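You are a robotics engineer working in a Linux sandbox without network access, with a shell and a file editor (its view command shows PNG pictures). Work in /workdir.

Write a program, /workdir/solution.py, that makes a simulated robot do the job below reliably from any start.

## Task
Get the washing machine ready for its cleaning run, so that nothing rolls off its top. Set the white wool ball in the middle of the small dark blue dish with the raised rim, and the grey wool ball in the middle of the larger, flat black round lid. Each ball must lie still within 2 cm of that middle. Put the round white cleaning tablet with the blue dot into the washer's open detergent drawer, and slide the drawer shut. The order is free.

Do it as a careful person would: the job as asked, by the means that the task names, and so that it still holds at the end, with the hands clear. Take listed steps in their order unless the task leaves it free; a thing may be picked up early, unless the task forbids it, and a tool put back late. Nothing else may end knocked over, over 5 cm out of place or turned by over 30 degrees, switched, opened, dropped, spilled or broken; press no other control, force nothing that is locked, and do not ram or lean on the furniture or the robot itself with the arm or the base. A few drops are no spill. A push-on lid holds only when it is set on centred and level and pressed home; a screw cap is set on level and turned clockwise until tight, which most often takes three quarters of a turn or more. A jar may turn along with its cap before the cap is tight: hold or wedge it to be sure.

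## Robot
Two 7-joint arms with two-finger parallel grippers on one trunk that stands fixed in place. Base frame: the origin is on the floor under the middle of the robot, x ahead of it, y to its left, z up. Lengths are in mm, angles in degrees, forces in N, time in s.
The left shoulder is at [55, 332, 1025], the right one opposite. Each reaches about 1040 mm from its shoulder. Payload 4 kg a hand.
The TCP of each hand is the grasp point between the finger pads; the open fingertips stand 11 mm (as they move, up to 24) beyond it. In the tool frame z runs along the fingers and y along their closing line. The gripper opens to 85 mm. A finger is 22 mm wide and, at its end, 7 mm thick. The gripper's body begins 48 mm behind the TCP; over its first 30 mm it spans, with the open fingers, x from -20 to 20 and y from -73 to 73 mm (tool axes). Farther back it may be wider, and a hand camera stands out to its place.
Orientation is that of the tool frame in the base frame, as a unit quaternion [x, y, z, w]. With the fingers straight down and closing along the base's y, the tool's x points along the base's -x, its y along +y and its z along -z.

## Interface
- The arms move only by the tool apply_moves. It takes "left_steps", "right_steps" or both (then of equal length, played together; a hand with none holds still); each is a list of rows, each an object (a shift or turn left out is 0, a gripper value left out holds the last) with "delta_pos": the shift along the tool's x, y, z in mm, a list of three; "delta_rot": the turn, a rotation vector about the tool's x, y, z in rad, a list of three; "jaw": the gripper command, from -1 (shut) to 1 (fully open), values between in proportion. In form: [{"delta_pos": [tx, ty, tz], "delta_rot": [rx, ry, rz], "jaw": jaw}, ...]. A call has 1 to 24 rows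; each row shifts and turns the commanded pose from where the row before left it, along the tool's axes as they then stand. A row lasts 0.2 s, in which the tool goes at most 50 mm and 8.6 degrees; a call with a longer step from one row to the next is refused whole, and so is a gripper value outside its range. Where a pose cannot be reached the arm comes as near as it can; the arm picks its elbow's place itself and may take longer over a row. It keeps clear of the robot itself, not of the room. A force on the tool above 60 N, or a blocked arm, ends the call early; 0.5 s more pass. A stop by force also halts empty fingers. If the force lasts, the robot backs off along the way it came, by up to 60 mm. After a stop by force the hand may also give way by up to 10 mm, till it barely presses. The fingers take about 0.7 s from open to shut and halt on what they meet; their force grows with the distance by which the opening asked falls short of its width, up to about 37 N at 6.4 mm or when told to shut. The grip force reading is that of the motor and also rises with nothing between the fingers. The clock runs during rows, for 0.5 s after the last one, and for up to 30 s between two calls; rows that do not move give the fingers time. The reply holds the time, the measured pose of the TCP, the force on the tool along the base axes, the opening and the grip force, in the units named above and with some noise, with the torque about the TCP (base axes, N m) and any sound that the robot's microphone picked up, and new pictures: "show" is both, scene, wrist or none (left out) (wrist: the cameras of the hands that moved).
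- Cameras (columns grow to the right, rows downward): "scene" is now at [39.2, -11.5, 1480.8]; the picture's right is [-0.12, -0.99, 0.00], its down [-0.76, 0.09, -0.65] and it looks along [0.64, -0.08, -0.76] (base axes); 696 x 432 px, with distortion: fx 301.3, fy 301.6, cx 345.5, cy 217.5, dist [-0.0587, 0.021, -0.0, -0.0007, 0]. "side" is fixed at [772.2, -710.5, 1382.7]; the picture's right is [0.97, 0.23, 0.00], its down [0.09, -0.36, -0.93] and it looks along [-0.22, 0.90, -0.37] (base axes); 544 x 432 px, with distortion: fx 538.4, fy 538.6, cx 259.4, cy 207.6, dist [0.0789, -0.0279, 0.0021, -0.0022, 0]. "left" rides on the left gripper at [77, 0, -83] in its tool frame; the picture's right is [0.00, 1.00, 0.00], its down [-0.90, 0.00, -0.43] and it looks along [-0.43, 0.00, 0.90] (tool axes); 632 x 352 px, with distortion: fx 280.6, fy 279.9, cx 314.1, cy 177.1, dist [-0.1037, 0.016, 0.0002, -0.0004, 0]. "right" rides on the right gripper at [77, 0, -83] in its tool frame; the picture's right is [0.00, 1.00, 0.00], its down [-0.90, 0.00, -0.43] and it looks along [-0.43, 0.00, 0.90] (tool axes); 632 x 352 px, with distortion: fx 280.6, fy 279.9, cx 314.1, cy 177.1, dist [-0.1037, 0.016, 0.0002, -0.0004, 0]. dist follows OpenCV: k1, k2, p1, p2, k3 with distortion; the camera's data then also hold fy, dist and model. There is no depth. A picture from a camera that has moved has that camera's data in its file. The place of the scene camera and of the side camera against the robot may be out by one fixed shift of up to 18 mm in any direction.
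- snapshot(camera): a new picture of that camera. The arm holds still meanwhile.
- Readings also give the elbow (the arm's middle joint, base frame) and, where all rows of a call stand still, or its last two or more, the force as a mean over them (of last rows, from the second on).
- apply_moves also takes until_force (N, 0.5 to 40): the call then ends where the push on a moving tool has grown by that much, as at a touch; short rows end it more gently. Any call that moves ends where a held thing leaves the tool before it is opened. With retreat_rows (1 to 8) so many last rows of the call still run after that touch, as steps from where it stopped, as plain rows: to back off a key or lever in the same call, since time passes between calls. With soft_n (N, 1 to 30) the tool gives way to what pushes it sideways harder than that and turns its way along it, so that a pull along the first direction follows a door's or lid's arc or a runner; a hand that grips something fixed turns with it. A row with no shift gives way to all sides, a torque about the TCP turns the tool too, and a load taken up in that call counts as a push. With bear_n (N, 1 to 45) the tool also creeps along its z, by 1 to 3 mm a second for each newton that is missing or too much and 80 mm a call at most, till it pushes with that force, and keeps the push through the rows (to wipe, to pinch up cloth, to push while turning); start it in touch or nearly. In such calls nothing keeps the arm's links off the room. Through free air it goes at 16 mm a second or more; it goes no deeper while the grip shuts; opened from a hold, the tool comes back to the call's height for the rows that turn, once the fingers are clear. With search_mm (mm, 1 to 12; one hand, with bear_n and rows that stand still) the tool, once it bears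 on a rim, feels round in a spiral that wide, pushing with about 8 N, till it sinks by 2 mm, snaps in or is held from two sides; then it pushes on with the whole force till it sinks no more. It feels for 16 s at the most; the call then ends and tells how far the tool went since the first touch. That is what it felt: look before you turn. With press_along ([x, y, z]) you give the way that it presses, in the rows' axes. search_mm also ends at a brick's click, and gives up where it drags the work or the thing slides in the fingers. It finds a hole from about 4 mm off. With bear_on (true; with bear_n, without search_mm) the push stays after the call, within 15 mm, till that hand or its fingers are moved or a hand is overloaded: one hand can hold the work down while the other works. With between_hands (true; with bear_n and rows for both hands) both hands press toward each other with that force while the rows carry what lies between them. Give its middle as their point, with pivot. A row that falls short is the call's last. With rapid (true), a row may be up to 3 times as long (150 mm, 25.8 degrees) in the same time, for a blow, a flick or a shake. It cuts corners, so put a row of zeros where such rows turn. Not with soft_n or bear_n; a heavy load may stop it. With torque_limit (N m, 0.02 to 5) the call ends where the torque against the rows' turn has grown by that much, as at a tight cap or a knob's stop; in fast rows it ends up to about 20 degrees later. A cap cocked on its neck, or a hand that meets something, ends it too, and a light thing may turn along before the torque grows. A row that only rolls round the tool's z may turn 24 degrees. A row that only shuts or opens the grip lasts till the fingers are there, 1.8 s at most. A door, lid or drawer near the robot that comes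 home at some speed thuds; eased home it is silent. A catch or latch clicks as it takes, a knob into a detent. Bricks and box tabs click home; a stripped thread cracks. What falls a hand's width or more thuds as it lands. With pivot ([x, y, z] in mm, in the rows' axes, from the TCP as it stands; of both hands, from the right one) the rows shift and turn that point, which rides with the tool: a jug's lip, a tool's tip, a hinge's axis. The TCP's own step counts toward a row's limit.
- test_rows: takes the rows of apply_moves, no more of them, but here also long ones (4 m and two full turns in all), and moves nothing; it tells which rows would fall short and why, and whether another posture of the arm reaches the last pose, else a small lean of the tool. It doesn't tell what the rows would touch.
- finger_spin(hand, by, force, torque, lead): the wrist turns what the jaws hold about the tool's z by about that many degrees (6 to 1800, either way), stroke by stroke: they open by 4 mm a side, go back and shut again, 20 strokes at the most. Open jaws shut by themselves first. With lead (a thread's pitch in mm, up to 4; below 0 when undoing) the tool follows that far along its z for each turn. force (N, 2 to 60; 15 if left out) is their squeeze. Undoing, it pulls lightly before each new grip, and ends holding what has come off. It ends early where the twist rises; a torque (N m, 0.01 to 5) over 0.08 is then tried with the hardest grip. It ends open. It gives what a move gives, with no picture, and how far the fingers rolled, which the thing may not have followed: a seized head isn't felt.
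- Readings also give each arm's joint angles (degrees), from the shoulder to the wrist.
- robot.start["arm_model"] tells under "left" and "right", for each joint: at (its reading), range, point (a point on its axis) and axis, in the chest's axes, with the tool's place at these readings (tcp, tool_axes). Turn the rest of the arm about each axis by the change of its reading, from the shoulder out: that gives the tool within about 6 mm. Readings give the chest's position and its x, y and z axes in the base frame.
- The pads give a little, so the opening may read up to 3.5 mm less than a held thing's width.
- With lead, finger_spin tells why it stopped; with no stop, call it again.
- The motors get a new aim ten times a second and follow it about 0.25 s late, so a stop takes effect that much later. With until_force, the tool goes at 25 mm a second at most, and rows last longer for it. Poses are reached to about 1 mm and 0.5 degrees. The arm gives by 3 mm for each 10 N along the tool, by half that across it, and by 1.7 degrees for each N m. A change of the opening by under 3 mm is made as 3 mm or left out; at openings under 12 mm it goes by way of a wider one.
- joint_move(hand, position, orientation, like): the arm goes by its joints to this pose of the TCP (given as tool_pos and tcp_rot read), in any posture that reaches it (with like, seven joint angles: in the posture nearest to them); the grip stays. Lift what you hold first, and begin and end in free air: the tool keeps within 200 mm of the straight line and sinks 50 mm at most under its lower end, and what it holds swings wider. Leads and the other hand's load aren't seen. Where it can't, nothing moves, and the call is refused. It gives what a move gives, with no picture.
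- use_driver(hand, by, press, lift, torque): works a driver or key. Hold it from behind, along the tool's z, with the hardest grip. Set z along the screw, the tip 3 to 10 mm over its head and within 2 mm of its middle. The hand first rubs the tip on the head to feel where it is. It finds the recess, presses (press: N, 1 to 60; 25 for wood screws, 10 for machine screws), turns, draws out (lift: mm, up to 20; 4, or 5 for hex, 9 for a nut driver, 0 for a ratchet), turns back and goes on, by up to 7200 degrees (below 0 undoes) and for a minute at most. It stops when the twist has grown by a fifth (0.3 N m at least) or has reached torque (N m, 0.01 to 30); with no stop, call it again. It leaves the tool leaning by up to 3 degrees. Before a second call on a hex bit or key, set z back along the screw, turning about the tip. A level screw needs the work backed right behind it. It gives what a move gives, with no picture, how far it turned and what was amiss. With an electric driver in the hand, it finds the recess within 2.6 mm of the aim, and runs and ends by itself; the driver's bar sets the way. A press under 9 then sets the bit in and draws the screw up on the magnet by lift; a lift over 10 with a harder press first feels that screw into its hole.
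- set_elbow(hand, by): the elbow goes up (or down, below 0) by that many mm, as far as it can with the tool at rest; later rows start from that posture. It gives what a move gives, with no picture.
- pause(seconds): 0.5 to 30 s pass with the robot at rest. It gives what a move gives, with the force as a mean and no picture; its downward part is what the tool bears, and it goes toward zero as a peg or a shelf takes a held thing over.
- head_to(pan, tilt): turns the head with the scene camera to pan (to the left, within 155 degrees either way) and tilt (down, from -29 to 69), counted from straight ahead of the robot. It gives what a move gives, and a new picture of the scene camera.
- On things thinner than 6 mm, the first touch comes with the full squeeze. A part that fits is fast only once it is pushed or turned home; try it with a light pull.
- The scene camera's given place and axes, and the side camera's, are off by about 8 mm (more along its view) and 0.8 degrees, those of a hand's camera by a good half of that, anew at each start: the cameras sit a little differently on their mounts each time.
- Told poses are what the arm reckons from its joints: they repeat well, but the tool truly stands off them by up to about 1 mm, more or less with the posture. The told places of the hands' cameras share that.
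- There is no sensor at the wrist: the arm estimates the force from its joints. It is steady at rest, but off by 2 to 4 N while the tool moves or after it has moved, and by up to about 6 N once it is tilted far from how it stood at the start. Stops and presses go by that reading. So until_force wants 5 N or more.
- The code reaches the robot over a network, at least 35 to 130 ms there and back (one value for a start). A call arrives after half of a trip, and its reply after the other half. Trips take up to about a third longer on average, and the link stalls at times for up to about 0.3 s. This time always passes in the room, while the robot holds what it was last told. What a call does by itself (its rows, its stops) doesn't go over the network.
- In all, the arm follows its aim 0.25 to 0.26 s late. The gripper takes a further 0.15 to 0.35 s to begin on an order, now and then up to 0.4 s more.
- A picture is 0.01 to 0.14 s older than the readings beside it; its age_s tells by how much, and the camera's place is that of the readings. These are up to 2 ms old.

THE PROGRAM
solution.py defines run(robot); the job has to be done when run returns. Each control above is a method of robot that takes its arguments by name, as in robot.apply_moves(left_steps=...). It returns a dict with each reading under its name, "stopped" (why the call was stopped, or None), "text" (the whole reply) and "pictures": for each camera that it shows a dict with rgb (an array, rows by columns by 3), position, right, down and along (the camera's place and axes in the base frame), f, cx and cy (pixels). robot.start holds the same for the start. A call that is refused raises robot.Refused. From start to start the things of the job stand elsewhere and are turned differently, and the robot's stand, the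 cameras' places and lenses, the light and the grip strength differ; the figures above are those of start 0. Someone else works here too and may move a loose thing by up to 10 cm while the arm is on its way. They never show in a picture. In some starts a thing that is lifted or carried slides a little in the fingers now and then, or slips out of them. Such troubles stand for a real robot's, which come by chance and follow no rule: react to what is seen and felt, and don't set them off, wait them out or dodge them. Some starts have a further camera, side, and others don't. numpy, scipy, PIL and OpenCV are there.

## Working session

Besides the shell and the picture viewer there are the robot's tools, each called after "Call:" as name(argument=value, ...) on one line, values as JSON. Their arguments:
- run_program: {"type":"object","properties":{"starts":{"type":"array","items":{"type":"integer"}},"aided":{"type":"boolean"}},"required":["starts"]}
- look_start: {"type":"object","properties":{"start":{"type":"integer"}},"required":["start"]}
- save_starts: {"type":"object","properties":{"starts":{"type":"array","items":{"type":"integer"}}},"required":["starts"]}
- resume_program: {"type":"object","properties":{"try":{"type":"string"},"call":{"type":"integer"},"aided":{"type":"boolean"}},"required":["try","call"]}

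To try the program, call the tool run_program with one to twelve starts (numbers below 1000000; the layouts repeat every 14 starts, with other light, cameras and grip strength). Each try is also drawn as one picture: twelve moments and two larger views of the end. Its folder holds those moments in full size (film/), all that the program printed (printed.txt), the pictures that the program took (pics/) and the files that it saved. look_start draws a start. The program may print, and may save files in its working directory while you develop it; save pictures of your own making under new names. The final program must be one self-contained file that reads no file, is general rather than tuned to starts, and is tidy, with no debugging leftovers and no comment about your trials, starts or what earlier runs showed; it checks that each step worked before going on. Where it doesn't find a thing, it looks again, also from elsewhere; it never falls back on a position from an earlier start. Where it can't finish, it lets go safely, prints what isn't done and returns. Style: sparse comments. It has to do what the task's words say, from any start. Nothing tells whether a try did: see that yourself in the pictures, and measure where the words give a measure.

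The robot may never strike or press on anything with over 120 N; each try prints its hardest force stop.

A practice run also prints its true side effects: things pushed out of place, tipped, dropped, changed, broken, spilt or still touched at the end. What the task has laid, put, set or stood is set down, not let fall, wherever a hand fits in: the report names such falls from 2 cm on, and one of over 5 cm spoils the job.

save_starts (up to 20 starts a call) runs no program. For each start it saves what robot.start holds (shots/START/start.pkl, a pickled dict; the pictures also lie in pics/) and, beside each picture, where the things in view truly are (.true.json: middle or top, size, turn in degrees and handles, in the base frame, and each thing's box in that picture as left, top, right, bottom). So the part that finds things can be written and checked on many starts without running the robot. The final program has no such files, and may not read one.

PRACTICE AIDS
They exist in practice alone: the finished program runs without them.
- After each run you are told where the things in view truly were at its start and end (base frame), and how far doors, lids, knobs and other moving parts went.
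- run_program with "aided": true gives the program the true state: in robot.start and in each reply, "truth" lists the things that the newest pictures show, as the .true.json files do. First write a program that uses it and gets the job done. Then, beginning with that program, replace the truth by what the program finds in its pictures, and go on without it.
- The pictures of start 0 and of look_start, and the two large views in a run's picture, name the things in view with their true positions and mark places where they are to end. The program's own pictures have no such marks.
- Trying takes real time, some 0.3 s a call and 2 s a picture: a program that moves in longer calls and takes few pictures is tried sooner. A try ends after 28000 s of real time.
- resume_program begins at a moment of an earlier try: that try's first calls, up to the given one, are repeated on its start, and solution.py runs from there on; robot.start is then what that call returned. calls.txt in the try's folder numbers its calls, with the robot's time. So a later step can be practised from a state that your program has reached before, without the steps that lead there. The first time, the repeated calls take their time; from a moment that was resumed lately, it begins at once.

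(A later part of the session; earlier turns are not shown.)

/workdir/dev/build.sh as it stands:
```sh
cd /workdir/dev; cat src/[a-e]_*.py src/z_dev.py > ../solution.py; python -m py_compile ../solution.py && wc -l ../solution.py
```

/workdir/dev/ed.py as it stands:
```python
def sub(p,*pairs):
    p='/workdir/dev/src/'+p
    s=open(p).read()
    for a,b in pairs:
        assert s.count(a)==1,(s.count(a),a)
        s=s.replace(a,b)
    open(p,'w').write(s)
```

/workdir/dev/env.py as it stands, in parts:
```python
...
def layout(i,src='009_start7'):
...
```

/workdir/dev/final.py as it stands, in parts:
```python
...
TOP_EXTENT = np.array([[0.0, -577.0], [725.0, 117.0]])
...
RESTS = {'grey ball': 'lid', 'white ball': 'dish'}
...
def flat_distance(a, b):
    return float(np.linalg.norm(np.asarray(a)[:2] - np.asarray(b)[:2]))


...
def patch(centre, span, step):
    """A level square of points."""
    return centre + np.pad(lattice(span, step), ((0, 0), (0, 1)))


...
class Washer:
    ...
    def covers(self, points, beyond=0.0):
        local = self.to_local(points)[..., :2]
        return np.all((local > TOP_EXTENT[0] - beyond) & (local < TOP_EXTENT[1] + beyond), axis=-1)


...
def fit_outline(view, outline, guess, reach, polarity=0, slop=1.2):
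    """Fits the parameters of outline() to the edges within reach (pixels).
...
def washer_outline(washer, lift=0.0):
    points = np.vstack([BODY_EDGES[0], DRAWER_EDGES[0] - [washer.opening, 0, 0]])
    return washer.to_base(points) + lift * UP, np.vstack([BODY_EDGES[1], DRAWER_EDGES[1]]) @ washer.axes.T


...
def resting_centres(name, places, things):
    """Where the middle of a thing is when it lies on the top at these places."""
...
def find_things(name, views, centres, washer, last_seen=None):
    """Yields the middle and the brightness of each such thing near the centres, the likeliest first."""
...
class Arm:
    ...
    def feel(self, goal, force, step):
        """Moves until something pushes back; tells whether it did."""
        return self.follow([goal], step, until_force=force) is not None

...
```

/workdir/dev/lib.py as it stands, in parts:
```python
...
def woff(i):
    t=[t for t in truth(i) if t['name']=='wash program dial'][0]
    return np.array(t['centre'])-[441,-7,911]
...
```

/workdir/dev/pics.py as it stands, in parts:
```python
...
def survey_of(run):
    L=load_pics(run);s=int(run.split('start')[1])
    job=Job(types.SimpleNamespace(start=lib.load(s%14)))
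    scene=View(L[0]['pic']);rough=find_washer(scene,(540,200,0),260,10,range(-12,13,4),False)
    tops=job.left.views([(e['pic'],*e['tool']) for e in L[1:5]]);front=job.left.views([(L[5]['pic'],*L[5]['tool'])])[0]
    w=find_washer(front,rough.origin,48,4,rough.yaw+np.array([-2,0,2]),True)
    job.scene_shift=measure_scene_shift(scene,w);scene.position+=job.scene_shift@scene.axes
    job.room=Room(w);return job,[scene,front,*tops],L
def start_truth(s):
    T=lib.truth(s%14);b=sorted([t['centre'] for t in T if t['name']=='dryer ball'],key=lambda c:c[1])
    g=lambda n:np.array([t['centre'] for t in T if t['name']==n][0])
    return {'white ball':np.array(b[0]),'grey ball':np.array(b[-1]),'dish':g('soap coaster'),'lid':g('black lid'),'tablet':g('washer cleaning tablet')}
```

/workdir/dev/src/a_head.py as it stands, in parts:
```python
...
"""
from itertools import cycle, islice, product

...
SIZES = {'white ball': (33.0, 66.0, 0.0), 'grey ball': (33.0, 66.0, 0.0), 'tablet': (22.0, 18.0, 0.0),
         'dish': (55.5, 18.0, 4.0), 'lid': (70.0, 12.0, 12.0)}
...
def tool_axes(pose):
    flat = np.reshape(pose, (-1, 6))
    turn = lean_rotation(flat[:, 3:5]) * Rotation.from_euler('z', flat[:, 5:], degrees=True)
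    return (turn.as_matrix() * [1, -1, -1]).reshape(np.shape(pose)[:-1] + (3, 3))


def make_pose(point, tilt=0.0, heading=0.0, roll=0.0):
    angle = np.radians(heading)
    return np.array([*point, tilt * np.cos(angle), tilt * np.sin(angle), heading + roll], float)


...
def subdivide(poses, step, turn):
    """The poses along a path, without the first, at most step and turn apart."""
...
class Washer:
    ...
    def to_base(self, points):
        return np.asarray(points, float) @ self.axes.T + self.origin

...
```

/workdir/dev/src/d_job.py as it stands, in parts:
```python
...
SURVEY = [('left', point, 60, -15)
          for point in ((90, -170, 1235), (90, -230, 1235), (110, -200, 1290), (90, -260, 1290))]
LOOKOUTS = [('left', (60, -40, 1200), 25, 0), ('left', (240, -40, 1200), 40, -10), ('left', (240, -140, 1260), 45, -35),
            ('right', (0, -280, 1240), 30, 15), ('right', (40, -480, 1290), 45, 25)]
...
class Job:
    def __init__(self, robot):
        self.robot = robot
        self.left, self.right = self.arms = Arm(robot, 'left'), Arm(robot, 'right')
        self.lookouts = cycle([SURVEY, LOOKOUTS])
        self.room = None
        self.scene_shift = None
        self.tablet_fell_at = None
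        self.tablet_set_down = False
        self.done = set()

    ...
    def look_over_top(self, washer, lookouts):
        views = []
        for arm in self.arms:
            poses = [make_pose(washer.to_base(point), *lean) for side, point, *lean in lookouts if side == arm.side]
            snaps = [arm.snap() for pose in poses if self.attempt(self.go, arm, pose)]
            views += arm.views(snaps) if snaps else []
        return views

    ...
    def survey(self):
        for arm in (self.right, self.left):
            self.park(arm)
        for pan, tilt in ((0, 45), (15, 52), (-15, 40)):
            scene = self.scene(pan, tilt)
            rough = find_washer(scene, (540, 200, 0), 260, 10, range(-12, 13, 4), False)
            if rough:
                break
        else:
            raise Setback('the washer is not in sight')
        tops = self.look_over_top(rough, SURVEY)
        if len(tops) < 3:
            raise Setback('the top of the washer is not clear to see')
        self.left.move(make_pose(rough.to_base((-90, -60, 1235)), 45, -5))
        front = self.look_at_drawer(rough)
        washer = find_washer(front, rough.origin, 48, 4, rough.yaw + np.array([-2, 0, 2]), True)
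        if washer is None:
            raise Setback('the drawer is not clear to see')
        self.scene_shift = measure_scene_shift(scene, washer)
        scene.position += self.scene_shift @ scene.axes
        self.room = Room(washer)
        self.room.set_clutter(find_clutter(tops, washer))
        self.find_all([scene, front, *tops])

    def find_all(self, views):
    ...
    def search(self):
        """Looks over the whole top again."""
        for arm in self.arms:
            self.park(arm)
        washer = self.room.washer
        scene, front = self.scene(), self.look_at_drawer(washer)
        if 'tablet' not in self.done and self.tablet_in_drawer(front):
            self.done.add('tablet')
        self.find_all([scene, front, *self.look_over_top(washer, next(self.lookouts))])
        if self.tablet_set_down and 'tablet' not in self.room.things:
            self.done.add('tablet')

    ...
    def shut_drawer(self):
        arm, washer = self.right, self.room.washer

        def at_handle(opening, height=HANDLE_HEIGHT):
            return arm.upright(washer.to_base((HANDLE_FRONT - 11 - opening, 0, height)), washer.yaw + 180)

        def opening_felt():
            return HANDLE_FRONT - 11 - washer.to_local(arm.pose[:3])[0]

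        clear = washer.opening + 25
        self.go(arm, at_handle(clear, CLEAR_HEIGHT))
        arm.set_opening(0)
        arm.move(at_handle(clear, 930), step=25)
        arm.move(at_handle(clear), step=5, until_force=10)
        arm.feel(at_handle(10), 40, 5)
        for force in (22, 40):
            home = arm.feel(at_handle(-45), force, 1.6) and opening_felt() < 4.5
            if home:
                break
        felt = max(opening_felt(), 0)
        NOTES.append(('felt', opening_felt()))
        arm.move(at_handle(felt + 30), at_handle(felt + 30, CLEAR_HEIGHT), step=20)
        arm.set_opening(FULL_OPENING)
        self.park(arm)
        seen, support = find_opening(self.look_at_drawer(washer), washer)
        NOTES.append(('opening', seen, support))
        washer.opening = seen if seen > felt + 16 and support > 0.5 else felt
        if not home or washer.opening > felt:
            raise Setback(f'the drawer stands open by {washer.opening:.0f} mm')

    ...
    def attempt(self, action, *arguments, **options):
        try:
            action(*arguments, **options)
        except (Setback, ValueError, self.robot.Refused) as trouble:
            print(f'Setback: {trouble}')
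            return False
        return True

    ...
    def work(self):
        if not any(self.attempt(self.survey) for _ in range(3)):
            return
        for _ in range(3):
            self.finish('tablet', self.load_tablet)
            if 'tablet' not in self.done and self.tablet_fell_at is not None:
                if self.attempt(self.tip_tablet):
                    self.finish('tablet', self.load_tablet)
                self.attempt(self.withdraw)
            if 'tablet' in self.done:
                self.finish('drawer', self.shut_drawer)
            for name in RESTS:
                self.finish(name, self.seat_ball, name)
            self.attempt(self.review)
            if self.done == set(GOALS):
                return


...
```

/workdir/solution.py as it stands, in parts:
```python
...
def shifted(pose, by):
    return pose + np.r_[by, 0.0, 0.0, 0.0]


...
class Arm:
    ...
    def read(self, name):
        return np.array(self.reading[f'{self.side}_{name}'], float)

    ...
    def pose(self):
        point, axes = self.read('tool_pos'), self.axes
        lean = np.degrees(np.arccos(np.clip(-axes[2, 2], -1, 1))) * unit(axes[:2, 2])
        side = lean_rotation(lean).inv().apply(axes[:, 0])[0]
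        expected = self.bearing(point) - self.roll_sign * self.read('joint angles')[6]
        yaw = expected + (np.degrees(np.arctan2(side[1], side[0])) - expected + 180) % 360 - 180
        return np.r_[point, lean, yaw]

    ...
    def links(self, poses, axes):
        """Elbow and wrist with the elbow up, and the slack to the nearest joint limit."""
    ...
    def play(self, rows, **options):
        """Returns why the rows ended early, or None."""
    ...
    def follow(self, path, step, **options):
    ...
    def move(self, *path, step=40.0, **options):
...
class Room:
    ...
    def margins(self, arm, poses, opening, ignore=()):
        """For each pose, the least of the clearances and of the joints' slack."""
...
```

View /workdir/dev/m0.png

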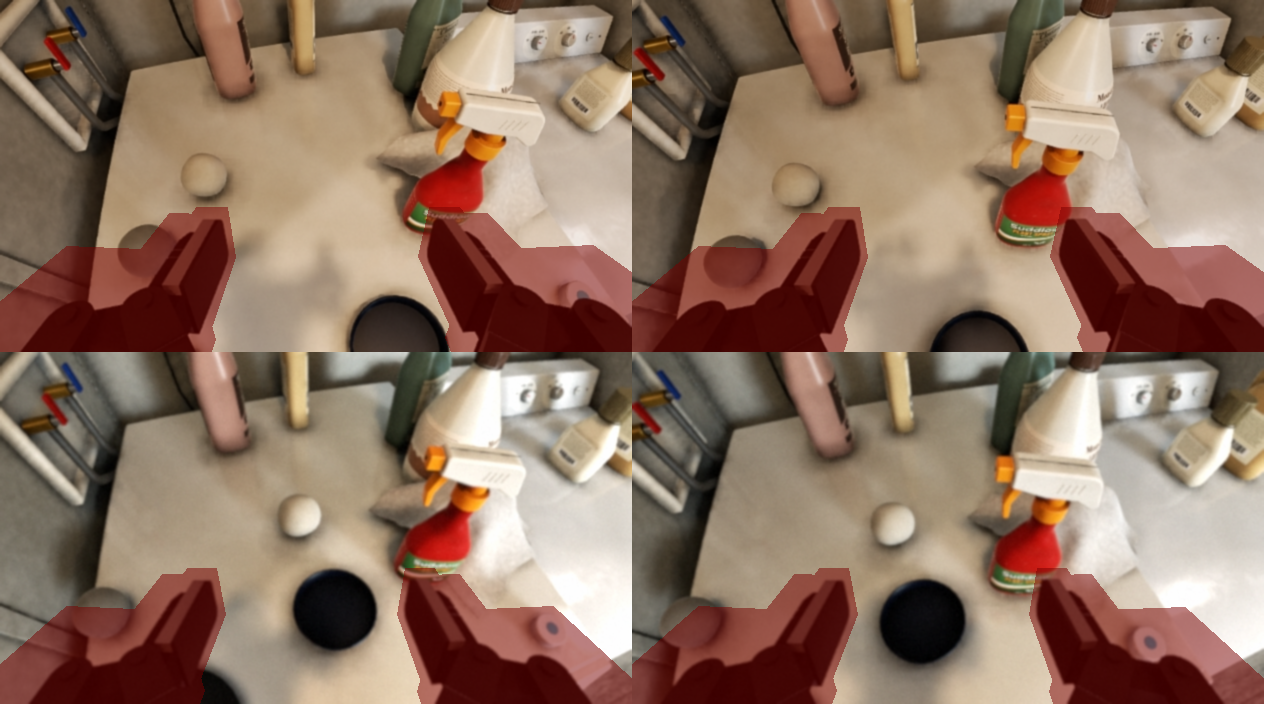

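```bash
cd /workdir/dev; python - <<'P'
from ed import sub
sub('a_head.py',("from itertools import cycle, islice, product","from itertools import islice, product"))
sub('d_job.py',("LOOKOUTS = [('left', (60, -40, 1200), 25, 0)","LEFT_STRIP = [('left', (20, -50, 1235), 60, -5)]\nLOOKOUTS = [('left', (60, -40, 1200), 25, 0)"),
("        self.lookouts = cycle([SURVEY, LOOKOUTS])\n",""),
("        self.left.move(make_pose(rough.to_base((-90, -60, 1235)), 45, -5))\n","        strip = self.look_over_top(rough, LEFT_STRIP)\n        self.left.move(make_pose(rough.to_base((-90, -40, 1220)), 45, -5))\n"),
("self.find_all([scene, front, *tops])","self.find_all([scene, front, *strip, *tops])"),
("self.look_over_top(washer, next(self.lookouts))","self.look_over_top(washer, LEFT_STRIP + SURVEY + LOOKOUTS)"),
("""        if not any(self.attempt(self.survey) for _ in range(3)):
            return
""","""        if not any(self.attempt(self.survey) for _ in range(3)):
            return
        if set(self.room.things) != set(SIZES):
            self.attempt(self.search)
"""))
P
python - <<'P'
from env import *
for i in (0,1,6,10):
    job=layout(i);w=job.room.washer
    P=[make_pose(w.to_base(p),*l) for _,p,*l in SURVEY[-1:]+LEFT_STRIP]+[make_pose(w.to_base((-90,-40,1220)),45,-5),make_pose(w.to_base((-130,0,1130)),35,0)]
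    S=subdivide(P,20,5);print(i,job.room.margins(job.left,S,85).round().min(),job.left.links(S,tool_axes(S))[2].min().round())
P
cat > surveytest.py <<'P'


def run(robot):
    job = Job(robot); job.survey()
    print({n: c[:2].round().tolist() for n, c in job.room.things.items()})
P
cat src/[a-e]_*.py surveytest.py src/z_dev.py > ../solution.py; python -m py_compile ../solution.py
```

```text
0 39.0 39.0
1 37.0 37.0
6 33.0 33.0
10 42.0 42.0
```

Call:
run_program(starts=[42,50,62], aided=true)

```text
start 42: the program ran to its end; ended at 28 s after 18 calls; force stops 0; side effects: none; picture: runs/026_start42/film.png
truly, at the start (base frame, mm): dryer ball middle [829.0, 166.0, 1003.0], turned 116.0 degrees; soap coaster middle [548.0, -26.0, 979.0], turned 173.0 degrees; dryer ball middle [729.0, 246.0, 1003.0], turned -171.0 degrees; black lid middle [562.0, 257.0, 976.0], turned 132.0 degrees; washer cleaning tablet middle [523.0, -276.0, 979.0], turned -6.0 degrees; detergent drawer top [470.0, 227.0, 868.0], turned 0.0 degrees; detergent drawer middle [395.0, 227.0, 894.0], slid to 125.0 (shut 0.0, open 170.0); wash program dial middle [441.0, -7.0, 911.0], turned to 50.0 degrees (shut 0.0, open 200.0); stain spray trigger middle [701.0, -100.0, 1150.0], turned to -0.0 degrees (shut 0.0, open 20.0); washer power button middle [439.0, -167.0, 881.0], slid to -0.0 (shut 0.0, open 4.0); stain spray middle [690.0, -130.0, 1083.0], turned -110.0 degrees; washer start button middle [439.0, -232.0, 881.0], slid to -0.0 (shut 0.0, open 4.0)
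truly, at the end (base frame, mm): dryer ball middle [829.0, 166.0, 1003.0], turned 116.0 degrees; soap coaster middle [548.0, -26.0, 979.0], turned 173.0 degrees; dryer ball middle [729.0, 246.0, 1003.0], turned -171.0 degrees; black lid middle [562.0, 257.0, 976.0], turned 132.0 degrees; washer cleaning tablet middle [523.0, -276.0, 979.0], turned -6.0 degrees; detergent drawer top [470.0, 227.0, 868.0], turned 0.0 degrees; detergent drawer middle [395.0, 227.0, 894.0], slid to 125.0 (shut 0.0, open 170.0); wash program dial middle [441.0, -7.0, 911.0], turned to 50.0 degrees (shut 0.0, open 200.0)
truly, parts that move: detergent drawer slides from 0 (shut) to 170 (open) mm: 125 at the start, 125 to 125 on the way, 125 at the end; wash program dial turns from 0 (shut) to 200 (open) degrees: 50 at the start, 50 to 50 on the way, 50 at the end; stain spray trigger turns from 0 (shut) to 20 (open) degrees: -0 at the start, -0 to -0 on the way, -0 at the end; washer power button slides from 0 (shut) to 4 (open) mm: -0 at the start, -0 to -0 on the way, -0 at the end; washer start button slides from 0 (shut) to 4 (open) mm: -0 at the start, -0 to -0 on the way, -0 at the end
{'dish': [548.0, -27.0], 'lid': [560.0, 257.0], 'tablet': [524.0, -281.0], 'grey ball': [727.0, 246.0], 'white ball': [825.0, 164.0]}

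start 50: the program ran to its end; ended at 29 s after 18 calls; force stops 0; side effects: none; picture: runs/026_start50/film.png
truly, at the start (base frame, mm): dryer ball middle [861.0, -34.0, 1003.0], turned 146.0 degrees; soap coaster middle [713.0, -45.0, 979.0], turned -1.0 degrees; dryer ball middle [778.0, 254.0, 1003.0], turned 92.0 degrees; black lid middle [618.0, 165.0, 976.0], turned -108.0 degrees; washer cleaning tablet middle [596.0, -317.0, 979.0], turned 66.0 degrees; detergent drawer top [520.0, 177.0, 868.0], turned 0.0 degrees; detergent drawer middle [445.0, 177.0, 894.0], slid to 125.0 (shut 0.0, open 170.0); wash program dial middle [491.0, -57.0, 911.0], turned to 50.0 degrees (shut 0.0, open 200.0); washer power button middle [489.0, -217.0, 881.0], slid to -0.0 (shut 0.0, open 4.0); washer start button middle [489.0, -282.0, 881.0], slid to -0.0 (shut 0.0, open 4.0); stain spray trigger middle [751.0, -150.0, 1150.0], turned to -0.0 degrees (shut 0.0, open 20.0); stain spray middle [740.0, -180.0, 1083.0], turned -110.0 degrees
truly, at the end (base frame, mm): dryer ball middle [861.0, -34.0, 1003.0], turned 146.0 degrees; soap coaster middle [713.0, -45.0, 979.0], turned -1.0 degrees; dryer ball middle [778.0, 254.0, 1003.0], turned 92.0 degrees; black lid middle [618.0, 165.0, 976.0], turned -108.0 degrees; washer cleaning tablet middle [596.0, -317.0, 979.0], turned 66.0 degrees; detergent drawer top [520.0, 177.0, 868.0], turned 0.0 degrees; detergent drawer middle [445.0, 177.0, 894.0], slid to 125.0 (shut 0.0, open 170.0); wash program dial middle [491.0, -57.0, 911.0], turned to 50.0 degrees (shut 0.0, open 200.0); washer start button middle [489.0, -282.0, 881.0], slid to -0.0 (shut 0.0, open 4.0)
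truly, parts that move: detergent drawer slides from 0 (shut) to 170 (open) mm: 125 at the start, 125 to 125 on the way, 125 at the end; wash program dial turns from 0 (shut) to 200 (open) degrees: 50 at the start, 50 to 50 on the way, 50 at the end; washer power button slides from 0 (shut) to 4 (open) mm: -0 at the start, -0 to -0 on the way, -0 at the end; washer start button slides from 0 (shut) to 4 (open) mm: -0 at the start, -0 to -0 on the way, -0 at the end; stain spray trigger turns from 0 (shut) to 20 (open) degrees: -0 at the start, -0 to -0 on the way, -0 at the end
{'dish': [716.0, -41.0], 'lid': [618.0, 169.0], 'tablet': [598.0, -312.0], 'grey ball': [780.0, 259.0], 'white ball': [864.0, -29.0]}

start 62: the program ran to its end; ended at 26 s after 18 calls; force stops 0; side effects: none; picture: runs/026_start62/film.png
truly, at the start (base frame, mm): dryer ball middle [867.0, 171.0, 1003.0], turned -86.0 degrees; soap coaster middle [579.0, -1.0, 979.0], turned 101.0 degrees; dryer ball middle [802.0, 282.0, 1003.0], turned -115.0 degrees; black lid middle [610.0, 259.0, 976.0], turned 112.0 degrees; washer cleaning tablet middle [609.0, -293.0, 979.0], turned -65.0 degrees; detergent drawer top [520.0, 227.0, 868.0], turned 0.0 degrees; detergent drawer middle [445.0, 227.0, 894.0], slid to 125.0 (shut 0.0, open 170.0); wash program dial middle [491.0, -7.0, 911.0], turned to 50.0 degrees (shut 0.0, open 200.0); washer power button middle [489.0, -167.0, 881.0], slid to -0.0 (shut 0.0, open 4.0); stain spray middle [740.0, -130.0, 1083.0], turned -110.0 degrees; washer start button middle [489.0, -232.0, 881.0], slid to -0.0 (shut 0.0, open 4.0)
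truly, at the end (base frame, mm): dryer ball middle [867.0, 171.0, 1003.0], turned -86.0 degrees; soap coaster middle [579.0, -1.0, 979.0], turned 101.0 degrees; dryer ball middle [802.0, 282.0, 1003.0], turned -115.0 degrees; black lid middle [610.0, 259.0, 976.0], turned 112.0 degrees; washer cleaning tablet middle [609.0, -293.0, 979.0], turned -65.0 degrees; detergent drawer top [520.0, 227.0, 868.0], turned 0.0 degrees; detergent drawer middle [445.0, 227.0, 894.0], slid to 125.0 (shut 0.0, open 170.0); wash program dial middle [491.0, -7.0, 911.0], turned to 50.0 degrees (shut 0.0, open 200.0)
truly, parts that move: detergent drawer slides from 0 (shut) to 170 (open) mm: 125 at the start, 125 to 125 on the way, 125 at the end; wash program dial turns from 0 (shut) to 200 (open) degrees: 50 at the start, 50 to 50 on the way, 50 at the end; washer power button slides from 0 (shut) to 4 (open) mm: -0 at the start, -0 to -0 on the way, -0 at the end; washer start button slides from 0 (shut) to 4 (open) mm: -0 at the start, -0 to -0 on the way, -0 at the end; stain spray trigger turns from 0 (shut) to 20 (open) degrees: -0 at the start, -0 to -0 on the way, -0 at the end
{'dish': [579.0, -2.0], 'lid': [609.0, 258.0], 'tablet': [609.0, -299.0], 'white ball': [867.0, 170.0], 'grey ball': [802.0, 279.0]}
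```

```bash
cd /workdir/dev; cat > t42.py <<'P'
from pics import *
import sys,env
out=[]
for run in sys.argv[1:]:
    run=os.path.basename(run);s=int(run.split('start')[1])
    job,V,L=survey_of(run);w=job.room.washer;T=start_truth(s);off=lib.woff(s%14)
    job.find_all(V);th=job.room.things
    P=patch(w.to_base((*TOP_EXTENT.mean(0),0)),370,5);P=P[w.covers(P)]
    B=list(find_things('white ball',V,resting_centres('white ball',P,th),w))
    B=[(min(RESTS,key=lambda n:flat_distance(c,T[n]))[0] if min(flat_distance(c,T[n]) for n in RESTS)<20 else 'FALSE',round(float(sh),2)) for c,sh in B]
    sup=fit_outline(V[1],lambda v:washer_outline(Washer(*v)),[*w.origin[:2],w.yaw,w.opening],4)[1:]
    print(s,(w.origin-[485,227,0]-off)[:2].round(),round(w.yaw,1),round(w.opening),np.round(sup,2),sorted(B),[round(flat_distance(th[n],T[n])) if n in th else None for n in SIZES],job.left.camera_shift is not None,flush=True)
P
python t42.py ../runs/024_* > o0.txt & python t42.py ../runs/025_* > o1.txt; wait; cat o0.txt o1.txt; grep -h "felt\|opening \[\?[0-9-]" ../runs/024*/trace.txt | grep -v apply | tr -s ' ' | tr '\n' ';'
```

```text
28 [-1.  4.] 0.6 126 [0.7  0.82] [('g', 0.56), ('w', 0.98)] [5, 5, 3, 2, 4] True
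29 [0. 1.] -0.4 126 [0.69 0.8 ] [('g', 0.55), ('w', 0.99)] [4, 5, 7, 2, 2] True
30 [1. 3.] -0.2 126 [0.69 0.79] [('g', 0.61), ('w', 1.02)] [7, 8, 2, 4, 3] True
31 [0. 4.] 0.6 125 [0.71 0.81] [('g', 0.55), ('w', 1.07)] [5, 5, 4, 3, 5] True
32 [-1.  5.] 0.2 125 [0.68 0.8 ] [('g', 0.52), ('w', 1.04)] [6, 7, 8, 5, 4] True
33 [-2.  3.] -0.3 124 [0.69 0.78] [('g', 0.57), ('w', 1.0)] [4, 4, 10, 4, 3] True
34 [-0. -1.] -0.1 126 [0.67 0.78] [('g', 0.63), ('w', 1.0)] [3, 3, 13, 2, 2] True
35 [-1.  3.] -0.5 125 [0.69 0.79] [('g', 0.55), ('w', 1.06)] [2, 5, 4, 4, 3] True
36 [ 2. -1.] 0.1 126 [0.7  0.78] [('g', 0.6), ('w', 1.09)] [6, 5, 7, 4, 3] True
37 [1. 2.] -0.1 126 [0.68 0.79] [('g', 0.65), ('w', 1.05)] [6, 5, 7, 2, 2] True
38 [-1.  2.] 0.4 125 [0.68 0.88] [('g', 0.63), ('w', 1.3)] [2, 4, 2, 2, 3] True
39 [-0.  1.] -0.3 125 [0.67 0.84] [('g', 0.57), ('w', 1.03)] [7, 4, 4, 4, 0] True
40 [1. 3.] -0.1 125 [0.66 0.72] [('g', 0.52), ('w', 1.1)] [4, 4, 4, 4, 3] True
41 [-0.  3.] 0.2 125 [0.68 0.85] [('g', 0.56), ('w', 1.07)] [2, 2, 2, 1, 2] True
42 [-1.  1.] 0.2 126 [0.67 0.81] [('w', 1.01)] [7, None, 4, 0, 2] True
43 [-0.  2.] -0.2 125 [0.67 0.77] [('g', 0.57), ('w', 1.03)] [5, 6, 1, 3, 2] True
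44 [-2.  2.] -0.5 126 [0.67 0.79] [('g', 0.56), ('w', 1.0)] [5, 4, 5, 5, 3] True
45 [1. 1.] -0.3 126 [0.7  0.82] [('g', 0.66), ('w', 1.13)] [2, 6, 2, 2, 2] True
46 [ 0. -1.] -0.2 126 [0.68 0.82] [('g', 0.51), ('w', 1.23)] [5, 1, 4, 2, 1] True
47 [-0.  2.] -0.4 125 [0.69 0.76] [('g', 0.67), ('w', 1.12)] [6, 8, 9, 4, 2] True
48 [-1.  3.] 0.1 126 [0.7 0.8] [('g', 0.61), ('w', 1.06)] [4, 5, 5, 3, 3] True
49 [1. 1.] -0.0 125 [0.7  0.75] [('g', 0.56), ('w', 1.08)] [7, 4, 2, 6, 1] True
50 [0. 5.] 0.5 125 [0.7  0.84] [('w', 1.46)] [7, None, 5, 6, 5] True
51 [2. 2.] -0.2 125 [0.67 0.82] [('g', 0.76), ('w', 1.12)] [7, 6, 11, 3, 3] True
 felt -1.49; opening -1.97 0.51; felt -0.03; opening -2.15 0.74; felt 0.2; opening -5.37 0.36; felt 0.1; opening -2.5 0.51; felt -0.72; opening -2.38 0.57; felt -1.98; opening -2.9 0.52; felt -0.56; opening -2.56 0.47; felt -0.84; opening -1.53 0.37; felt 1.1; opening -1.86 0.4; felt 0.25; opening -1.94 0.52; felt -0.86; opening -0.23 0.36; felt -0.14; opening -2.42 0.65;
```

```bash
cd /workdir/dev; for r in ../runs/024*; do grep "feel.*shut_drawer" $r/trace.txt | sed 's/.* p=\[\([0-9.]*\),.* F=\[\([-0-9.]*\),.*stop=\(.\{4\}\)\(.*\)/\1:\2:\3/' | tr '\n' ' '; grep "feel.*shut_drawer" $r/trace.txt | grep -o -i "click[a-z ]*\|thud[a-z ]*" | tr '\n' ' '; echo; done; grep "feel.*shut_drawer" ../runs/024_start28/trace.txt | tail -1 | cut -c100-600
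```

```text
354.5:-5.1:None 378.5:-3.9:None 394.7:-2.3:stop thud 
406.4:-3.6:None 430.2:-3.1:None 444.6:-0.6:stop thud 
361.4:-4.3:None 381.8:-3.4:None 394.8:-1.9:stop thud 
360.6:-4.8:None 381.0:-5.4:None 394.0:-3.3:stop 
355.0:-3.7:None 379.3:-4.5:None 394.0:-1.9:stop thud 
409.4:-4.6:None 429.0:-5.1:None 444.1:-2.1:stop thud 
405.4:-4.8:None 429.1:-4.8:None 444.3:-4.3:stop thud 
360.5:-4.4:None 380.7:-3.1:None 394.0:-2.1:stop thud 
408.0:-3.8:None 432.0:-3.6:None 444.7:-2.1:stop thud 
355.9:-7.0:None 380.0:-7.0:None 394.4:-4.8:stop thud 
410.9:-6.5:None 430.6:-5.2:None 444.5:-5.0:stop thud 
356.5:-5.0:None 380.3:-5.0:None 394.3:-2.5:stop thud 
7.8 stop=stopped in row 20 (right hand): the force on the tool changed by as much as was asked; the commanded pose now  | heard: thud
```

```bash
cd /workdir/dev; grep "shut_drawer" ../runs/024_start28/trace.txt | cut -c1-150; cat > thud.py <<'P'


def run(robot):
    arm = Arm(robot, 'right')
    home = arm.pose.copy(); home[0] = 420
    back = arm.pose.copy()
    for k in range(40):
        goal = shifted(arm.aim, [2.4, 0, 0])
        r = arm.follow([goal], 0.6, until_force=22) if False else arm.play([{'delta_pos': (np.array([0.7, 0, 0]) @ arm.axes).tolist()}] * 6, until_force=22)
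        print(arm.pose[0], arm.read('force')[0], 'thud' in arm.reading['text'], end='; ')
        if r: break
    arm.move(back)
P
cat src/[a-e]_*.py thud.py > ../solution.py
```

```text
44 apply shut_drawer:1075 t=83.3 r p=[241.9, 226.9, 1032.0] F=[0.7, -1.3, -0.9] w=64.3 g=0.0 stop=None | 
45 apply set_opening:654<shut_drawer:1076 t=85.1 r p=[242.0, 227.0, 1031.3] F=[-0.4, 0.6, -2.0] w=0.0 g=22.3 stop=None | 
46 apply shut_drawer:1077 t=86.7 r p=[241.9, 227.1, 929.9] F=[0.7, -0.4, -1.1] w=0.0 g=22.8 stop=None | 
47 apply shut_drawer:1078 t=89.5 r p=[242.4, 226.9, 876.4] F=[0.1, 0.8, -1.5] w=0.0 g=22.2 stop=None | 
48 apply feel:645<shut_drawer:1079 t=95.0 r p=[354.5, 228.0, 877.0] F=[-5.1, -0.7, 0.2] w=0.0 g=18.2 stop=None | 
49 apply feel:645<shut_drawer:1079 t=96.6 r p=[378.5, 228.0, 876.8] F=[-3.9, -0.3, 1.9] w=0.0 g=17.8 stop=None | 
50 apply feel:645<shut_drawer:1081 t=101.2 r p=[394.7, 228.6, 876.9] F=[-2.3, -0.2, -0.8] w=0.0 g=17.8 stop=stopped in row 20 (right hand): the force 
51 apply shut_drawer:1086 t=103.8 r p=[362.1, 227.6, 1032.0] F=[-0.8, -0.9, -2.3] w=0.0 g=23.0 stop=None | 
52 apply set_opening:654<shut_drawer:1087 t=105.4 r p=[362.3, 227.3, 1032.0] F=[-0.1, 0.1, -1.4] w=85.2 g=0.0 stop=None | 
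53 apply park:868<shut_drawer:1088 t=110.9 r p=[328.4, -397.8, 1196.3] F=[-2.6, -1.4, -2.4] w=85.2 g=0.1 stop=None | 
54 apply park:868<shut_drawer:1088 t=112.3 r p=[323.1, -502.0, 1223.4] F=[0.0, 0.4, -2.0] w=85.2 g=0.0 stop=None | 
55 apply park:868<shut_drawer:1088 t=113.2 r p=[329.9, -499.2, 1229.7] F=[-2.2, 1.0, -0.7] w=85.2 g=0.0 stop=None | 
56 apply look_at_drawer:886<shut_drawer:1089 t=116.4 l p=[354.6, 228.6, 1130.6] F=[-1.1, 0.3, 0.2] w=85.2 g=0.1 stop=None | 
57 snaps look_at_drawer:887<shut_drawer:1089
```

Call:
resume_program(try="024_start28", call=49)

```text
start 28: the program ran to its end; ended at 122 s after 14 calls; force stops 0; side effects: none; picture: runs/027_start28/film.png
truly, at the start (base frame, mm): dryer ball middle [829.0, 166.0, 1003.0], turned 116.0 degrees; soap coaster middle [548.0, -26.0, 979.0], turned 173.0 degrees; dryer ball middle [729.0, 246.0, 1003.0], turned -171.0 degrees; black lid middle [562.0, 257.0, 976.0], turned 132.0 degrees; washer cleaning tablet middle [523.0, -276.0, 979.0], turned -6.0 degrees; detergent drawer top [470.0, 227.0, 868.0], turned 0.0 degrees; detergent drawer middle [395.0, 227.0, 894.0], slid to 125.0 (shut 0.0, open 170.0); wash program dial middle [441.0, -7.0, 911.0], turned to 50.0 degrees (shut 0.0, open 200.0); washer power button middle [439.0, -167.0, 881.0], slid to -0.0 (shut 0.0, open 4.0); stain spray middle [690.0, -130.0, 1083.0], turned -110.0 degrees; washer start button middle [439.0, -232.0, 881.0], slid to -0.0 (shut 0.0, open 4.0)
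truly, at the end (base frame, mm): dryer ball middle [829.0, 166.0, 1003.0], turned 116.0 degrees; soap coaster middle [548.0, -26.0, 979.0], turned 173.0 degrees; dryer ball middle [729.0, 246.0, 1003.0], turned -171.0 degrees; black lid middle [562.0, 257.0, 976.0], turned 132.0 degrees; washer cleaning tablet middle [530.0, 229.0, 876.0], turned 44.0 degrees; detergent drawer middle [520.0, 227.0, 894.0], slid to -0.0 (shut 0.0, open 170.0); wash program dial middle [441.0, -7.0, 911.0], turned to 50.0 degrees (shut 0.0, open 200.0); washer door middle [391.0, 3.0, 585.0], turned to 4.5 degrees (shut 0.0, open 125.0); washer power button middle [439.0, -167.0, 881.0], slid to -0.0 (shut 0.0, open 4.0)
truly, parts that move: detergent drawer slides from 0 (shut) to 170 (open) mm: 125 at the start, -0 to 125 on the way, -0 at the end; wash program dial turns from 0 (shut) to 200 (open) degrees: 50 at the start, 50 to 50 on the way, 50 at the end; washer power button slides from 0 (shut) to 4 (open) mm: -0 at the start, -0 to -0 on the way, -0 at the end; washer start button slides from 0 (shut) to 4 (open) mm: -0 at the start, -0 to -0 on the way, -0 at the end; washer door turns from 0 (shut) to 125 (open) degrees: 4.5 at the start, 4.5 to 4.5 on the way, 4.5 at the end
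383.2 -3.2 False; 387.2 -3.6 False; 390.9 -4.6 False; 391.9 -9.9 False; 392.3 -14.0 False; 394.8 -16.7 False; 394.8 -22.6 False; 394.8 -27.6 False; 394.8 -32.6 False; 394.8 -36.2 False; 394.8 -39.2 False; 394.8 -41.7 False; 394.8 -2.0 False;
```

```bash
cd /workdir/dev; python - <<'P'
from ed import sub
sub('d_job.py',("""        for force in (22, 40):
            home = arm.feel(at_handle(-45), force, 1.6) and opening_felt() < 4.5
""","""        arm.feel(at_handle(-12), 22, 0.95)
        for force in (16, 40):
            home = arm.feel(at_handle(-58), force, 2) and opening_felt() < 4.5
"""))
P
sh build.sh
```

```text
1341 ../solution.py
```

Call:
run_program(starts=[52,53,54,55,58,61], aided=true)

```text
start 52: the program ran to its end; ended at 194 s after 103 calls; force stops 0; side effects: none; picture: runs/028_start52/film.png
truly, at the start (base frame, mm): dryer ball middle [911.0, -30.0, 1003.0], turned -68.0 degrees; soap coaster middle [616.0, -55.0, 979.0], turned -180.0 degrees; dryer ball middle [889.0, 120.0, 1003.0], turned -153.0 degrees; black lid middle [648.0, 142.0, 976.0], turned -150.0 degrees; washer cleaning tablet middle [569.0, -212.0, 979.0], turned 157.0 degrees; detergent drawer top [520.0, 127.0, 868.0], turned 0.0 degrees; detergent drawer middle [445.0, 127.0, 894.0], slid to 125.0 (shut 0.0, open 170.0); wash program dial middle [491.0, -107.0, 911.0], turned to 50.0 degrees (shut 0.0, open 200.0); washer power button middle [489.0, -267.0, 881.0], slid to -0.0 (shut 0.0, open 4.0); washer start button middle [489.0, -332.0, 881.0], slid to -0.0 (shut 0.0, open 4.0); stain spray trigger middle [751.0, -200.0, 1150.0], turned to -0.0 degrees (shut 0.0, open 20.0); stain spray middle [740.0, -230.0, 1083.0], turned -110.0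 degrees
truly, at the end (base frame, mm): dryer ball middle [619.0, -56.0, 1007.0], turned -69.0 degrees; soap coaster middle [615.0, -56.0, 979.0], turned -179.0 degrees; dryer ball middle [647.0, 143.0, 1015.0], turned -152.0 degrees; black lid middle [647.0, 140.0, 976.0], turned -150.0 degrees; washer cleaning tablet middle [581.0, 125.0, 876.0], turned -155.0 degrees; detergent drawer middle [570.0, 127.0, 894.0], slid to -0.0 (shut 0.0, open 170.0); washer start button middle [489.0, -332.0, 881.0], slid to -0.0 (shut 0.0, open 4.0); washer power button middle [489.0, -267.0, 881.0], slid to -0.0 (shut 0.0, open 4.0)
truly, parts that move: detergent drawer slides from 0 (shut) to 170 (open) mm: 125 at the start, -0 to 125 on the way, -0 at the end; wash program dial turns from 0 (shut) to 200 (open) degrees: 50 at the start, 50 to 50 on the way, 50 at the end; washer power button slides from 0 (shut) to 4 (open) mm: -0 at the start, -0 to -0 on the way, -0 at the end; washer start button slides from 0 (shut) to 4 (open) mm: -0 at the start, -0 to -0 on the way, -0 at the end; stain spray trigger turns from 0 (shut) to 20 (open) degrees: -0 at the start, -0 to -0 on the way, -0 at the end; washer door turns from 0 (shut) to 125 (open) degrees: 4.5 at the start, 4.5 to 4.5 on the way, 4.5 at the end; washer hot valve turns from 0 (shut) to 90 (open) degrees: 90 at the start, 90 to 90 on the way, 90 at the end; washer cold valve turns from 0 (shut) to 90 (open) degrees: 90 at the start, 90 to 90 on the way, 90 at the end
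The washer is ready.

start 53: the program ran to its end; ended at 261 s after 156 calls; force stops 0; side effects: none; picture: runs/028_start53/film.png
truly, at the start (base frame, mm): dryer ball middle [974.0, -77.0, 1003.0], turned 83.0 degrees; soap coaster middle [806.0, -83.0, 979.0], turned 176.0 degrees; dryer ball middle [759.0, 187.0, 1003.0], turned -16.0 degrees; black lid middle [597.0, 158.0, 976.0], turned -130.0 degrees; washer cleaning tablet middle [536.0, -351.0, 979.0], turned -126.0 degrees; detergent drawer top [470.0, 177.0, 868.0], turned 0.0 degrees; detergent drawer middle [395.0, 177.0, 894.0], slid to 125.0 (shut 0.0, open 170.0); wash program dial middle [441.0, -57.0, 911.0], turned to 50.0 degrees (shut 0.0, open 200.0); washer power button middle [439.0, -217.0, 881.0], slid to -0.0 (shut 0.0, open 4.0); washer start button middle [439.0, -282.0, 881.0], slid to -0.0 (shut 0.0, open 4.0); stain spray trigger middle [701.0, -150.0, 1150.0], turned to -0.0 degrees (shut 0.0, open 20.0); stain spray middle [690.0, -180.0, 1083.0], turned -110.0 degrees
truly, at the end (base frame, mm): dryer ball middle [801.0, -81.0, 1007.0], turned 53.0 degrees; soap coaster middle [804.0, -85.0, 979.0], turned 176.0 degrees; dryer ball middle [588.0, 158.0, 1015.0], turned -22.0 degrees; black lid middle [597.0, 158.0, 976.0], turned -130.0 degrees; washer cleaning tablet middle [532.0, 177.0, 876.0], turned -37.0 degrees; detergent drawer middle [520.0, 177.0, 894.0], slid to 0.0 (shut 0.0, open 170.0); washer start button middle [439.0, -282.0, 881.0], slid to -0.0 (shut 0.0, open 4.0)
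truly, parts that move: detergent drawer slides from 0 (shut) to 170 (open) mm: 125 at the start, -0 to 125 on the way, 0 at the end; wash program dial turns from 0 (shut) to 200 (open) degrees: 50 at the start, 50 to 50 on the way, 50 at the end; washer power button slides from 0 (shut) to 4 (open) mm: -0 at the start, -0 to -0 on the way, -0 at the end; washer start button slides from 0 (shut) to 4 (open) mm: -0 at the start, -0 to -0 on the way, -0 at the end; stain spray trigger turns from 0 (shut) to 20 (open) degrees: -0 at the start, -0 to -0 on the way, -0 at the end; washer hot valve turns from 0 (shut) to 90 (open) degrees: 90 at the start, 90 to 90 on the way, 90 at the end; washer cold valve turns from 0 (shut) to 90 (open) degrees: 90 at the start, 90 to 90 on the way, 90 at the end; washer door turns from 0 (shut) to 125 (open) degrees: 4.5 at the start, 4.5 to 4.5 on the way, 4.5 at the end
Setback: the right arm was stopped: stopped in row 6 (right hand): the held thing left the tool; the commanded pose is now the measured one
The washer is ready.

start 54: the program ran to its end; ended at 185 s after 102 calls; force stops 0; side effects: none; picture: runs/028_start54/film.png
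truly, at the start (base frame, mm): dryer ball middle [789.0, -34.0, 1003.0], turned -174.0 degrees; soap coaster middle [539.0, -66.0, 979.0], turned 133.0 degrees; dryer ball middle [808.0, 113.0, 1003.0], turned -51.0 degrees; black lid middle [597.0, 216.0, 976.0], turned -109.0 degrees; washer cleaning tablet middle [508.0, -215.0, 979.0], turned -25.0 degrees; detergent drawer top [470.0, 177.0, 868.0], turned 0.0 degrees; detergent drawer middle [395.0, 177.0, 894.0], slid to 125.0 (shut 0.0, open 170.0); wash program dial middle [441.0, -57.0, 911.0], turned to 50.0 degrees (shut 0.0, open 200.0); washer power button middle [439.0, -217.0, 881.0], slid to -0.0 (shut 0.0, open 4.0); stain spray trigger middle [701.0, -150.0, 1150.0], turned to -0.0 degrees (shut 0.0, open 20.0); washer start button middle [439.0, -282.0, 881.0], slid to -0.0 (shut 0.0, open 4.0); stain spray middle [690.0, -180.0, 1083.0], turned -110.0 degrees
truly, at the end (base frame, mm): dryer ball middle [537.0, -65.0, 1007.0], turned 175.0 degrees; soap coaster middle [539.0, -65.0, 979.0], turned 134.0 degrees; dryer ball middle [597.0, 215.0, 1015.0], turned -48.0 degrees; black lid middle [597.0, 216.0, 976.0], turned -109.0 degrees; washer cleaning tablet middle [528.0, 178.0, 876.0], turned 22.0 degrees; detergent drawer middle [520.0, 177.0, 894.0], slid to 0.0 (shut 0.0, open 170.0); washer start button middle [439.0, -282.0, 881.0], slid to -0.0 (shut 0.0, open 4.0)
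truly, parts that move: detergent drawer slides from 0 (shut) to 170 (open) mm: 125 at the start, -0 to 125 on the way, 0 at the end; wash program dial turns from 0 (shut) to 200 (open) degrees: 50 at the start, 50 to 50 on the way, 50 at the end; washer power button slides from 0 (shut) to 4 (open) mm: -0 at the start, -0 to -0 on the way, -0 at the end; stain spray trigger turns from 0 (shut) to 20 (open) degrees: -0 at the start, -0 to -0 on the way, -0 at the end; washer start button slides from 0 (shut) to 4 (open) mm: -0 at the start, -0 to -0 on the way, -0 at the end; washer door turns from 0 (shut) to 125 (open) degrees: 4.5 at the start, 4.5 to 4.5 on the way, 4.5 at the end; washer hot valve turns from 0 (shut) to 90 (open) degrees: 90 at the start, 90 to 90 on the way, 90 at the end; washer cold valve turns from 0 (shut) to 90 (open) degrees: 90 at the start, 90 to 90 on the way, 90 at the end
The washer is ready.

start 55: the program ran to its end; ended at 176 s after 100 calls; force stops 0; side effects: none; picture: runs/028_start55/film.png
truly, at the start (base frame, mm): dryer ball middle [799.0, -30.0, 1003.0], turned -43.0 degrees; soap coaster middle [528.0, -3.0, 979.0], turned 178.0 degrees; dryer ball middle [776.0, 188.0, 1003.0], turned 113.0 degrees; black lid middle [575.0, 166.0, 976.0], turned -166.0 degrees; washer cleaning tablet middle [557.0, -120.0, 979.0], turned -171.0 degrees; detergent drawer top [470.0, 227.0, 868.0], turned 0.0 degrees; detergent drawer middle [395.0, 227.0, 894.0], slid to 125.0 (shut 0.0, open 170.0); fabric rinse bottle cap middle [850.0, -670.0, 1086.0], turned 0.0 degrees; wash program dial middle [441.0, -7.0, 911.0], turned to 50.0 degrees (shut 0.0, open 200.0); fabric rinse bottle middle [850.0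, -670.0, 1009.0], turned 0.0 degrees
truly, at the end (base frame, mm): dryer ball middle [529.0, -4.0, 1007.0], turned -32.0 degrees; soap coaster middle [528.0, -3.0, 979.0], turned 178.0 degrees; dryer ball middle [572.0, 167.0, 1015.0], turned 107.0 degrees; black lid middle [575.0, 166.0, 976.0], turned -166.0 degrees; washer cleaning tablet middle [531.0, 229.0, 876.0], turned -133.0 degrees; detergent drawer middle [520.0, 227.0, 894.0], slid to 0.0 (shut 0.0, open 170.0)
truly, parts that move: detergent drawer slides from 0 (shut) to 170 (open) mm: 125 at the start, -0 to 125 on the way, 0 at the end; wash program dial turns from 0 (shut) to 200 (open) degrees: 50 at the start, 50 to 50 on the way, 50 at the end; stain spray trigger turns from 0 (shut) to 20 (open) degrees: -0 at the start, -0 to -0 on the way, -0 at the end; washer power button slides from 0 (shut) to 4 (open) mm: -0 at the start, -0 to -0 on the way, -0 at the end; washer start button slides from 0 (shut) to 4 (open) mm: -0 at the start, -0 to -0 on the way, -0 at the end; washer door turns from 0 (shut) to 125 (open) degrees: 4.5 at the start, 4.5 to 4.5 on the way, 4.5 at the end; washer hot valve turns from 0 (shut) to 90 (open) degrees: 90 at the start, 90 to 90 on the way, 90 at the end; washer cold valve turns from 0 (shut) to 90 (open) degrees: 90 at the start, 90 to 90 on the way, 90 at the end
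The washer is ready.

start 58: the program ran to its end; ended at 191 s after 105 calls; force stops 0; side effects: none; picture: runs/028_start58/film.png
truly, at the start (base frame, mm): dryer ball middle [937.0, -27.0, 1003.0], turned -119.0 degrees; soap coaster middle [542.0, -2.0, 979.0], turned 84.0 degrees; dryer ball middle [961.0, 195.0, 1003.0], turned 33.0 degrees; black lid middle [555.0, 235.0, 976.0], turned 1.0 degrees; washer cleaning tablet middle [537.0, -207.0, 979.0], turned 121.0 degrees; detergent drawer top [470.0, 227.0, 868.0], turned 0.0 degrees; detergent drawer middle [395.0, 227.0, 894.0], slid to 125.0 (shut 0.0, open 170.0); wash program dial middle [441.0, -7.0, 911.0], turned to 50.0 degrees (shut 0.0, open 200.0); stain spray trigger middle [701.0, -100.0, 1150.0], turned to -0.0 degrees (shut 0.0, open 20.0); washer power button middle [439.0, -167.0, 881.0], slid to -0.0 (shut 0.0, open 4.0); stain spray middle [690.0, -130.0, 1083.0], turned -110.0 degrees; washer start button middle [439.0, -232.0, 881.0], slid to -0.0 (shut 0.0, open 4.0)
truly, at the end (base frame, mm): dryer ball middle [542.0, 1.0, 1007.0], turned -141.0 degrees; soap coaster middle [541.0, -1.0, 979.0], turned 84.0 degrees; dryer ball middle [555.0, 237.0, 1015.0], turned 30.0 degrees; black lid middle [555.0, 235.0, 976.0], turned 2.0 degrees; washer cleaning tablet middle [531.0, 228.0, 876.0], turned 167.0 degrees; detergent drawer middle [520.0, 227.0, 894.0], slid to 0.0 (shut 0.0, open 170.0)
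truly, parts that move: detergent drawer slides from 0 (shut) to 170 (open) mm: 125 at the start, -0 to 125 on the way, 0 at the end; wash program dial turns from 0 (shut) to 200 (open) degrees: 50 at the start, 50 to 50 on the way, 50 at the end; stain spray trigger turns from 0 (shut) to 20 (open) degrees: -0 at the start, -0 to -0 on the way, -0 at the end; washer power button slides from 0 (shut) to 4 (open) mm: -0 at the start, -0 to -0 on the way, -0 at the end; washer start button slides from 0 (shut) to 4 (open) mm: -0 at the start, -0 to -0 on the way, -0 at the end; washer door turns from 0 (shut) to 125 (open) degrees: 4.5 at the start, 4.5 to 4.5 on the way, 4.5 at the end; washer hot valve turns from 0 (shut) to 90 (open) degrees: 90 at the start, 90 to 90 on the way, 90 at the end; washer cold valve turns from 0 (shut) to 90 (open) degrees: 90 at the start, 90 to 90 on the way, 90 at the end
The washer is ready.

start 61: the program ran to its end; ended at 267 s after 154 calls; force stops 0; side effects: none; picture: runs/028_start61/film.png
truly, at the start (base frame, mm): dryer ball middle [959.0, -5.0, 1003.0], turned -90.0 degrees; soap coaster middle [578.0, -68.0, 979.0], turned 2.0 degrees; dryer ball middle [790.0, 238.0, 1003.0], turned 165.0 degrees; black lid middle [615.0, 178.0, 976.0], turned -160.0 degrees; washer cleaning tablet middle [594.0, -351.0, 979.0], turned -85.0 degrees; detergent drawer top [520.0, 177.0, 868.0], turned 0.0 degrees; detergent drawer middle [445.0, 177.0, 894.0], slid to 125.0 (shut 0.0, open 170.0); wash program dial middle [491.0, -57.0, 911.0], turned to 50.0 degrees (shut 0.0, open 200.0); washer power button middle [489.0, -217.0, 881.0], slid to -0.0 (shut 0.0, open 4.0); stain spray trigger middle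 [751.0, -150.0, 1150.0], turned to -0.0 degrees (shut 0.0, open 20.0); washer start button middle [489.0, -282.0, 881.0], slid to -0.0 (shut 0.0, open 4.0); stain spray middle [740.0, -180.0, 1083.0], turned -110.0 degrees
truly, at the end (base frame, mm): dryer ball middle [578.0, -69.0, 1007.0], turned -105.0 degrees; soap coaster middle [578.0, -68.0, 979.0], turned 2.0 degrees; dryer ball middle [614.0, 177.0, 1015.0], turned 137.0 degrees; black lid middle [615.0, 178.0, 976.0], turned -160.0 degrees; washer cleaning tablet middle [579.0, 177.0, 876.0], turned 102.0 degrees; detergent drawer middle [570.0, 177.0, 894.0], slid to 0.0 (shut 0.0, open 170.0); washer start button middle [489.0, -282.0, 881.0], slid to -0.0 (shut 0.0, open 4.0)
truly, parts that move: detergent drawer slides from 0 (shut) to 170 (open) mm: 125 at the start, -0 to 125 on the way, 0 at the end; wash program dial turns from 0 (shut) to 200 (open) degrees: 50 at the start, 50 to 50 on the way, 50 at the end; washer power button slides from 0 (shut) to 4 (open) mm: -0 at the start, -0 to -0 on the way, -0 at the end; stain spray trigger turns from 0 (shut) to 20 (open) degrees: -0 at the start, -0 to -0 on the way, -0 at the end; washer start button slides from 0 (shut) to 4 (open) mm: -0 at the start, -0 to -0 on the way, -0 at the end; washer hot valve turns from 0 (shut) to 90 (open) degrees: 90 at the start, 90 to 90 on the way, 90 at the end; washer cold valve turns from 0 (shut) to 90 (open) degrees: 90 at the start, 90 to 90 on the way, 90 at the end; washer door turns from 0 (shut) to 125 (open) degrees: 4.5 at the start, 4.5 to 4.5 on the way, 4.5 at the end
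Setback: the right arm was stopped: stopped in row 24 (right hand): the held thing left the tool; the commanded pose is now the measured one
The washer is ready.
```

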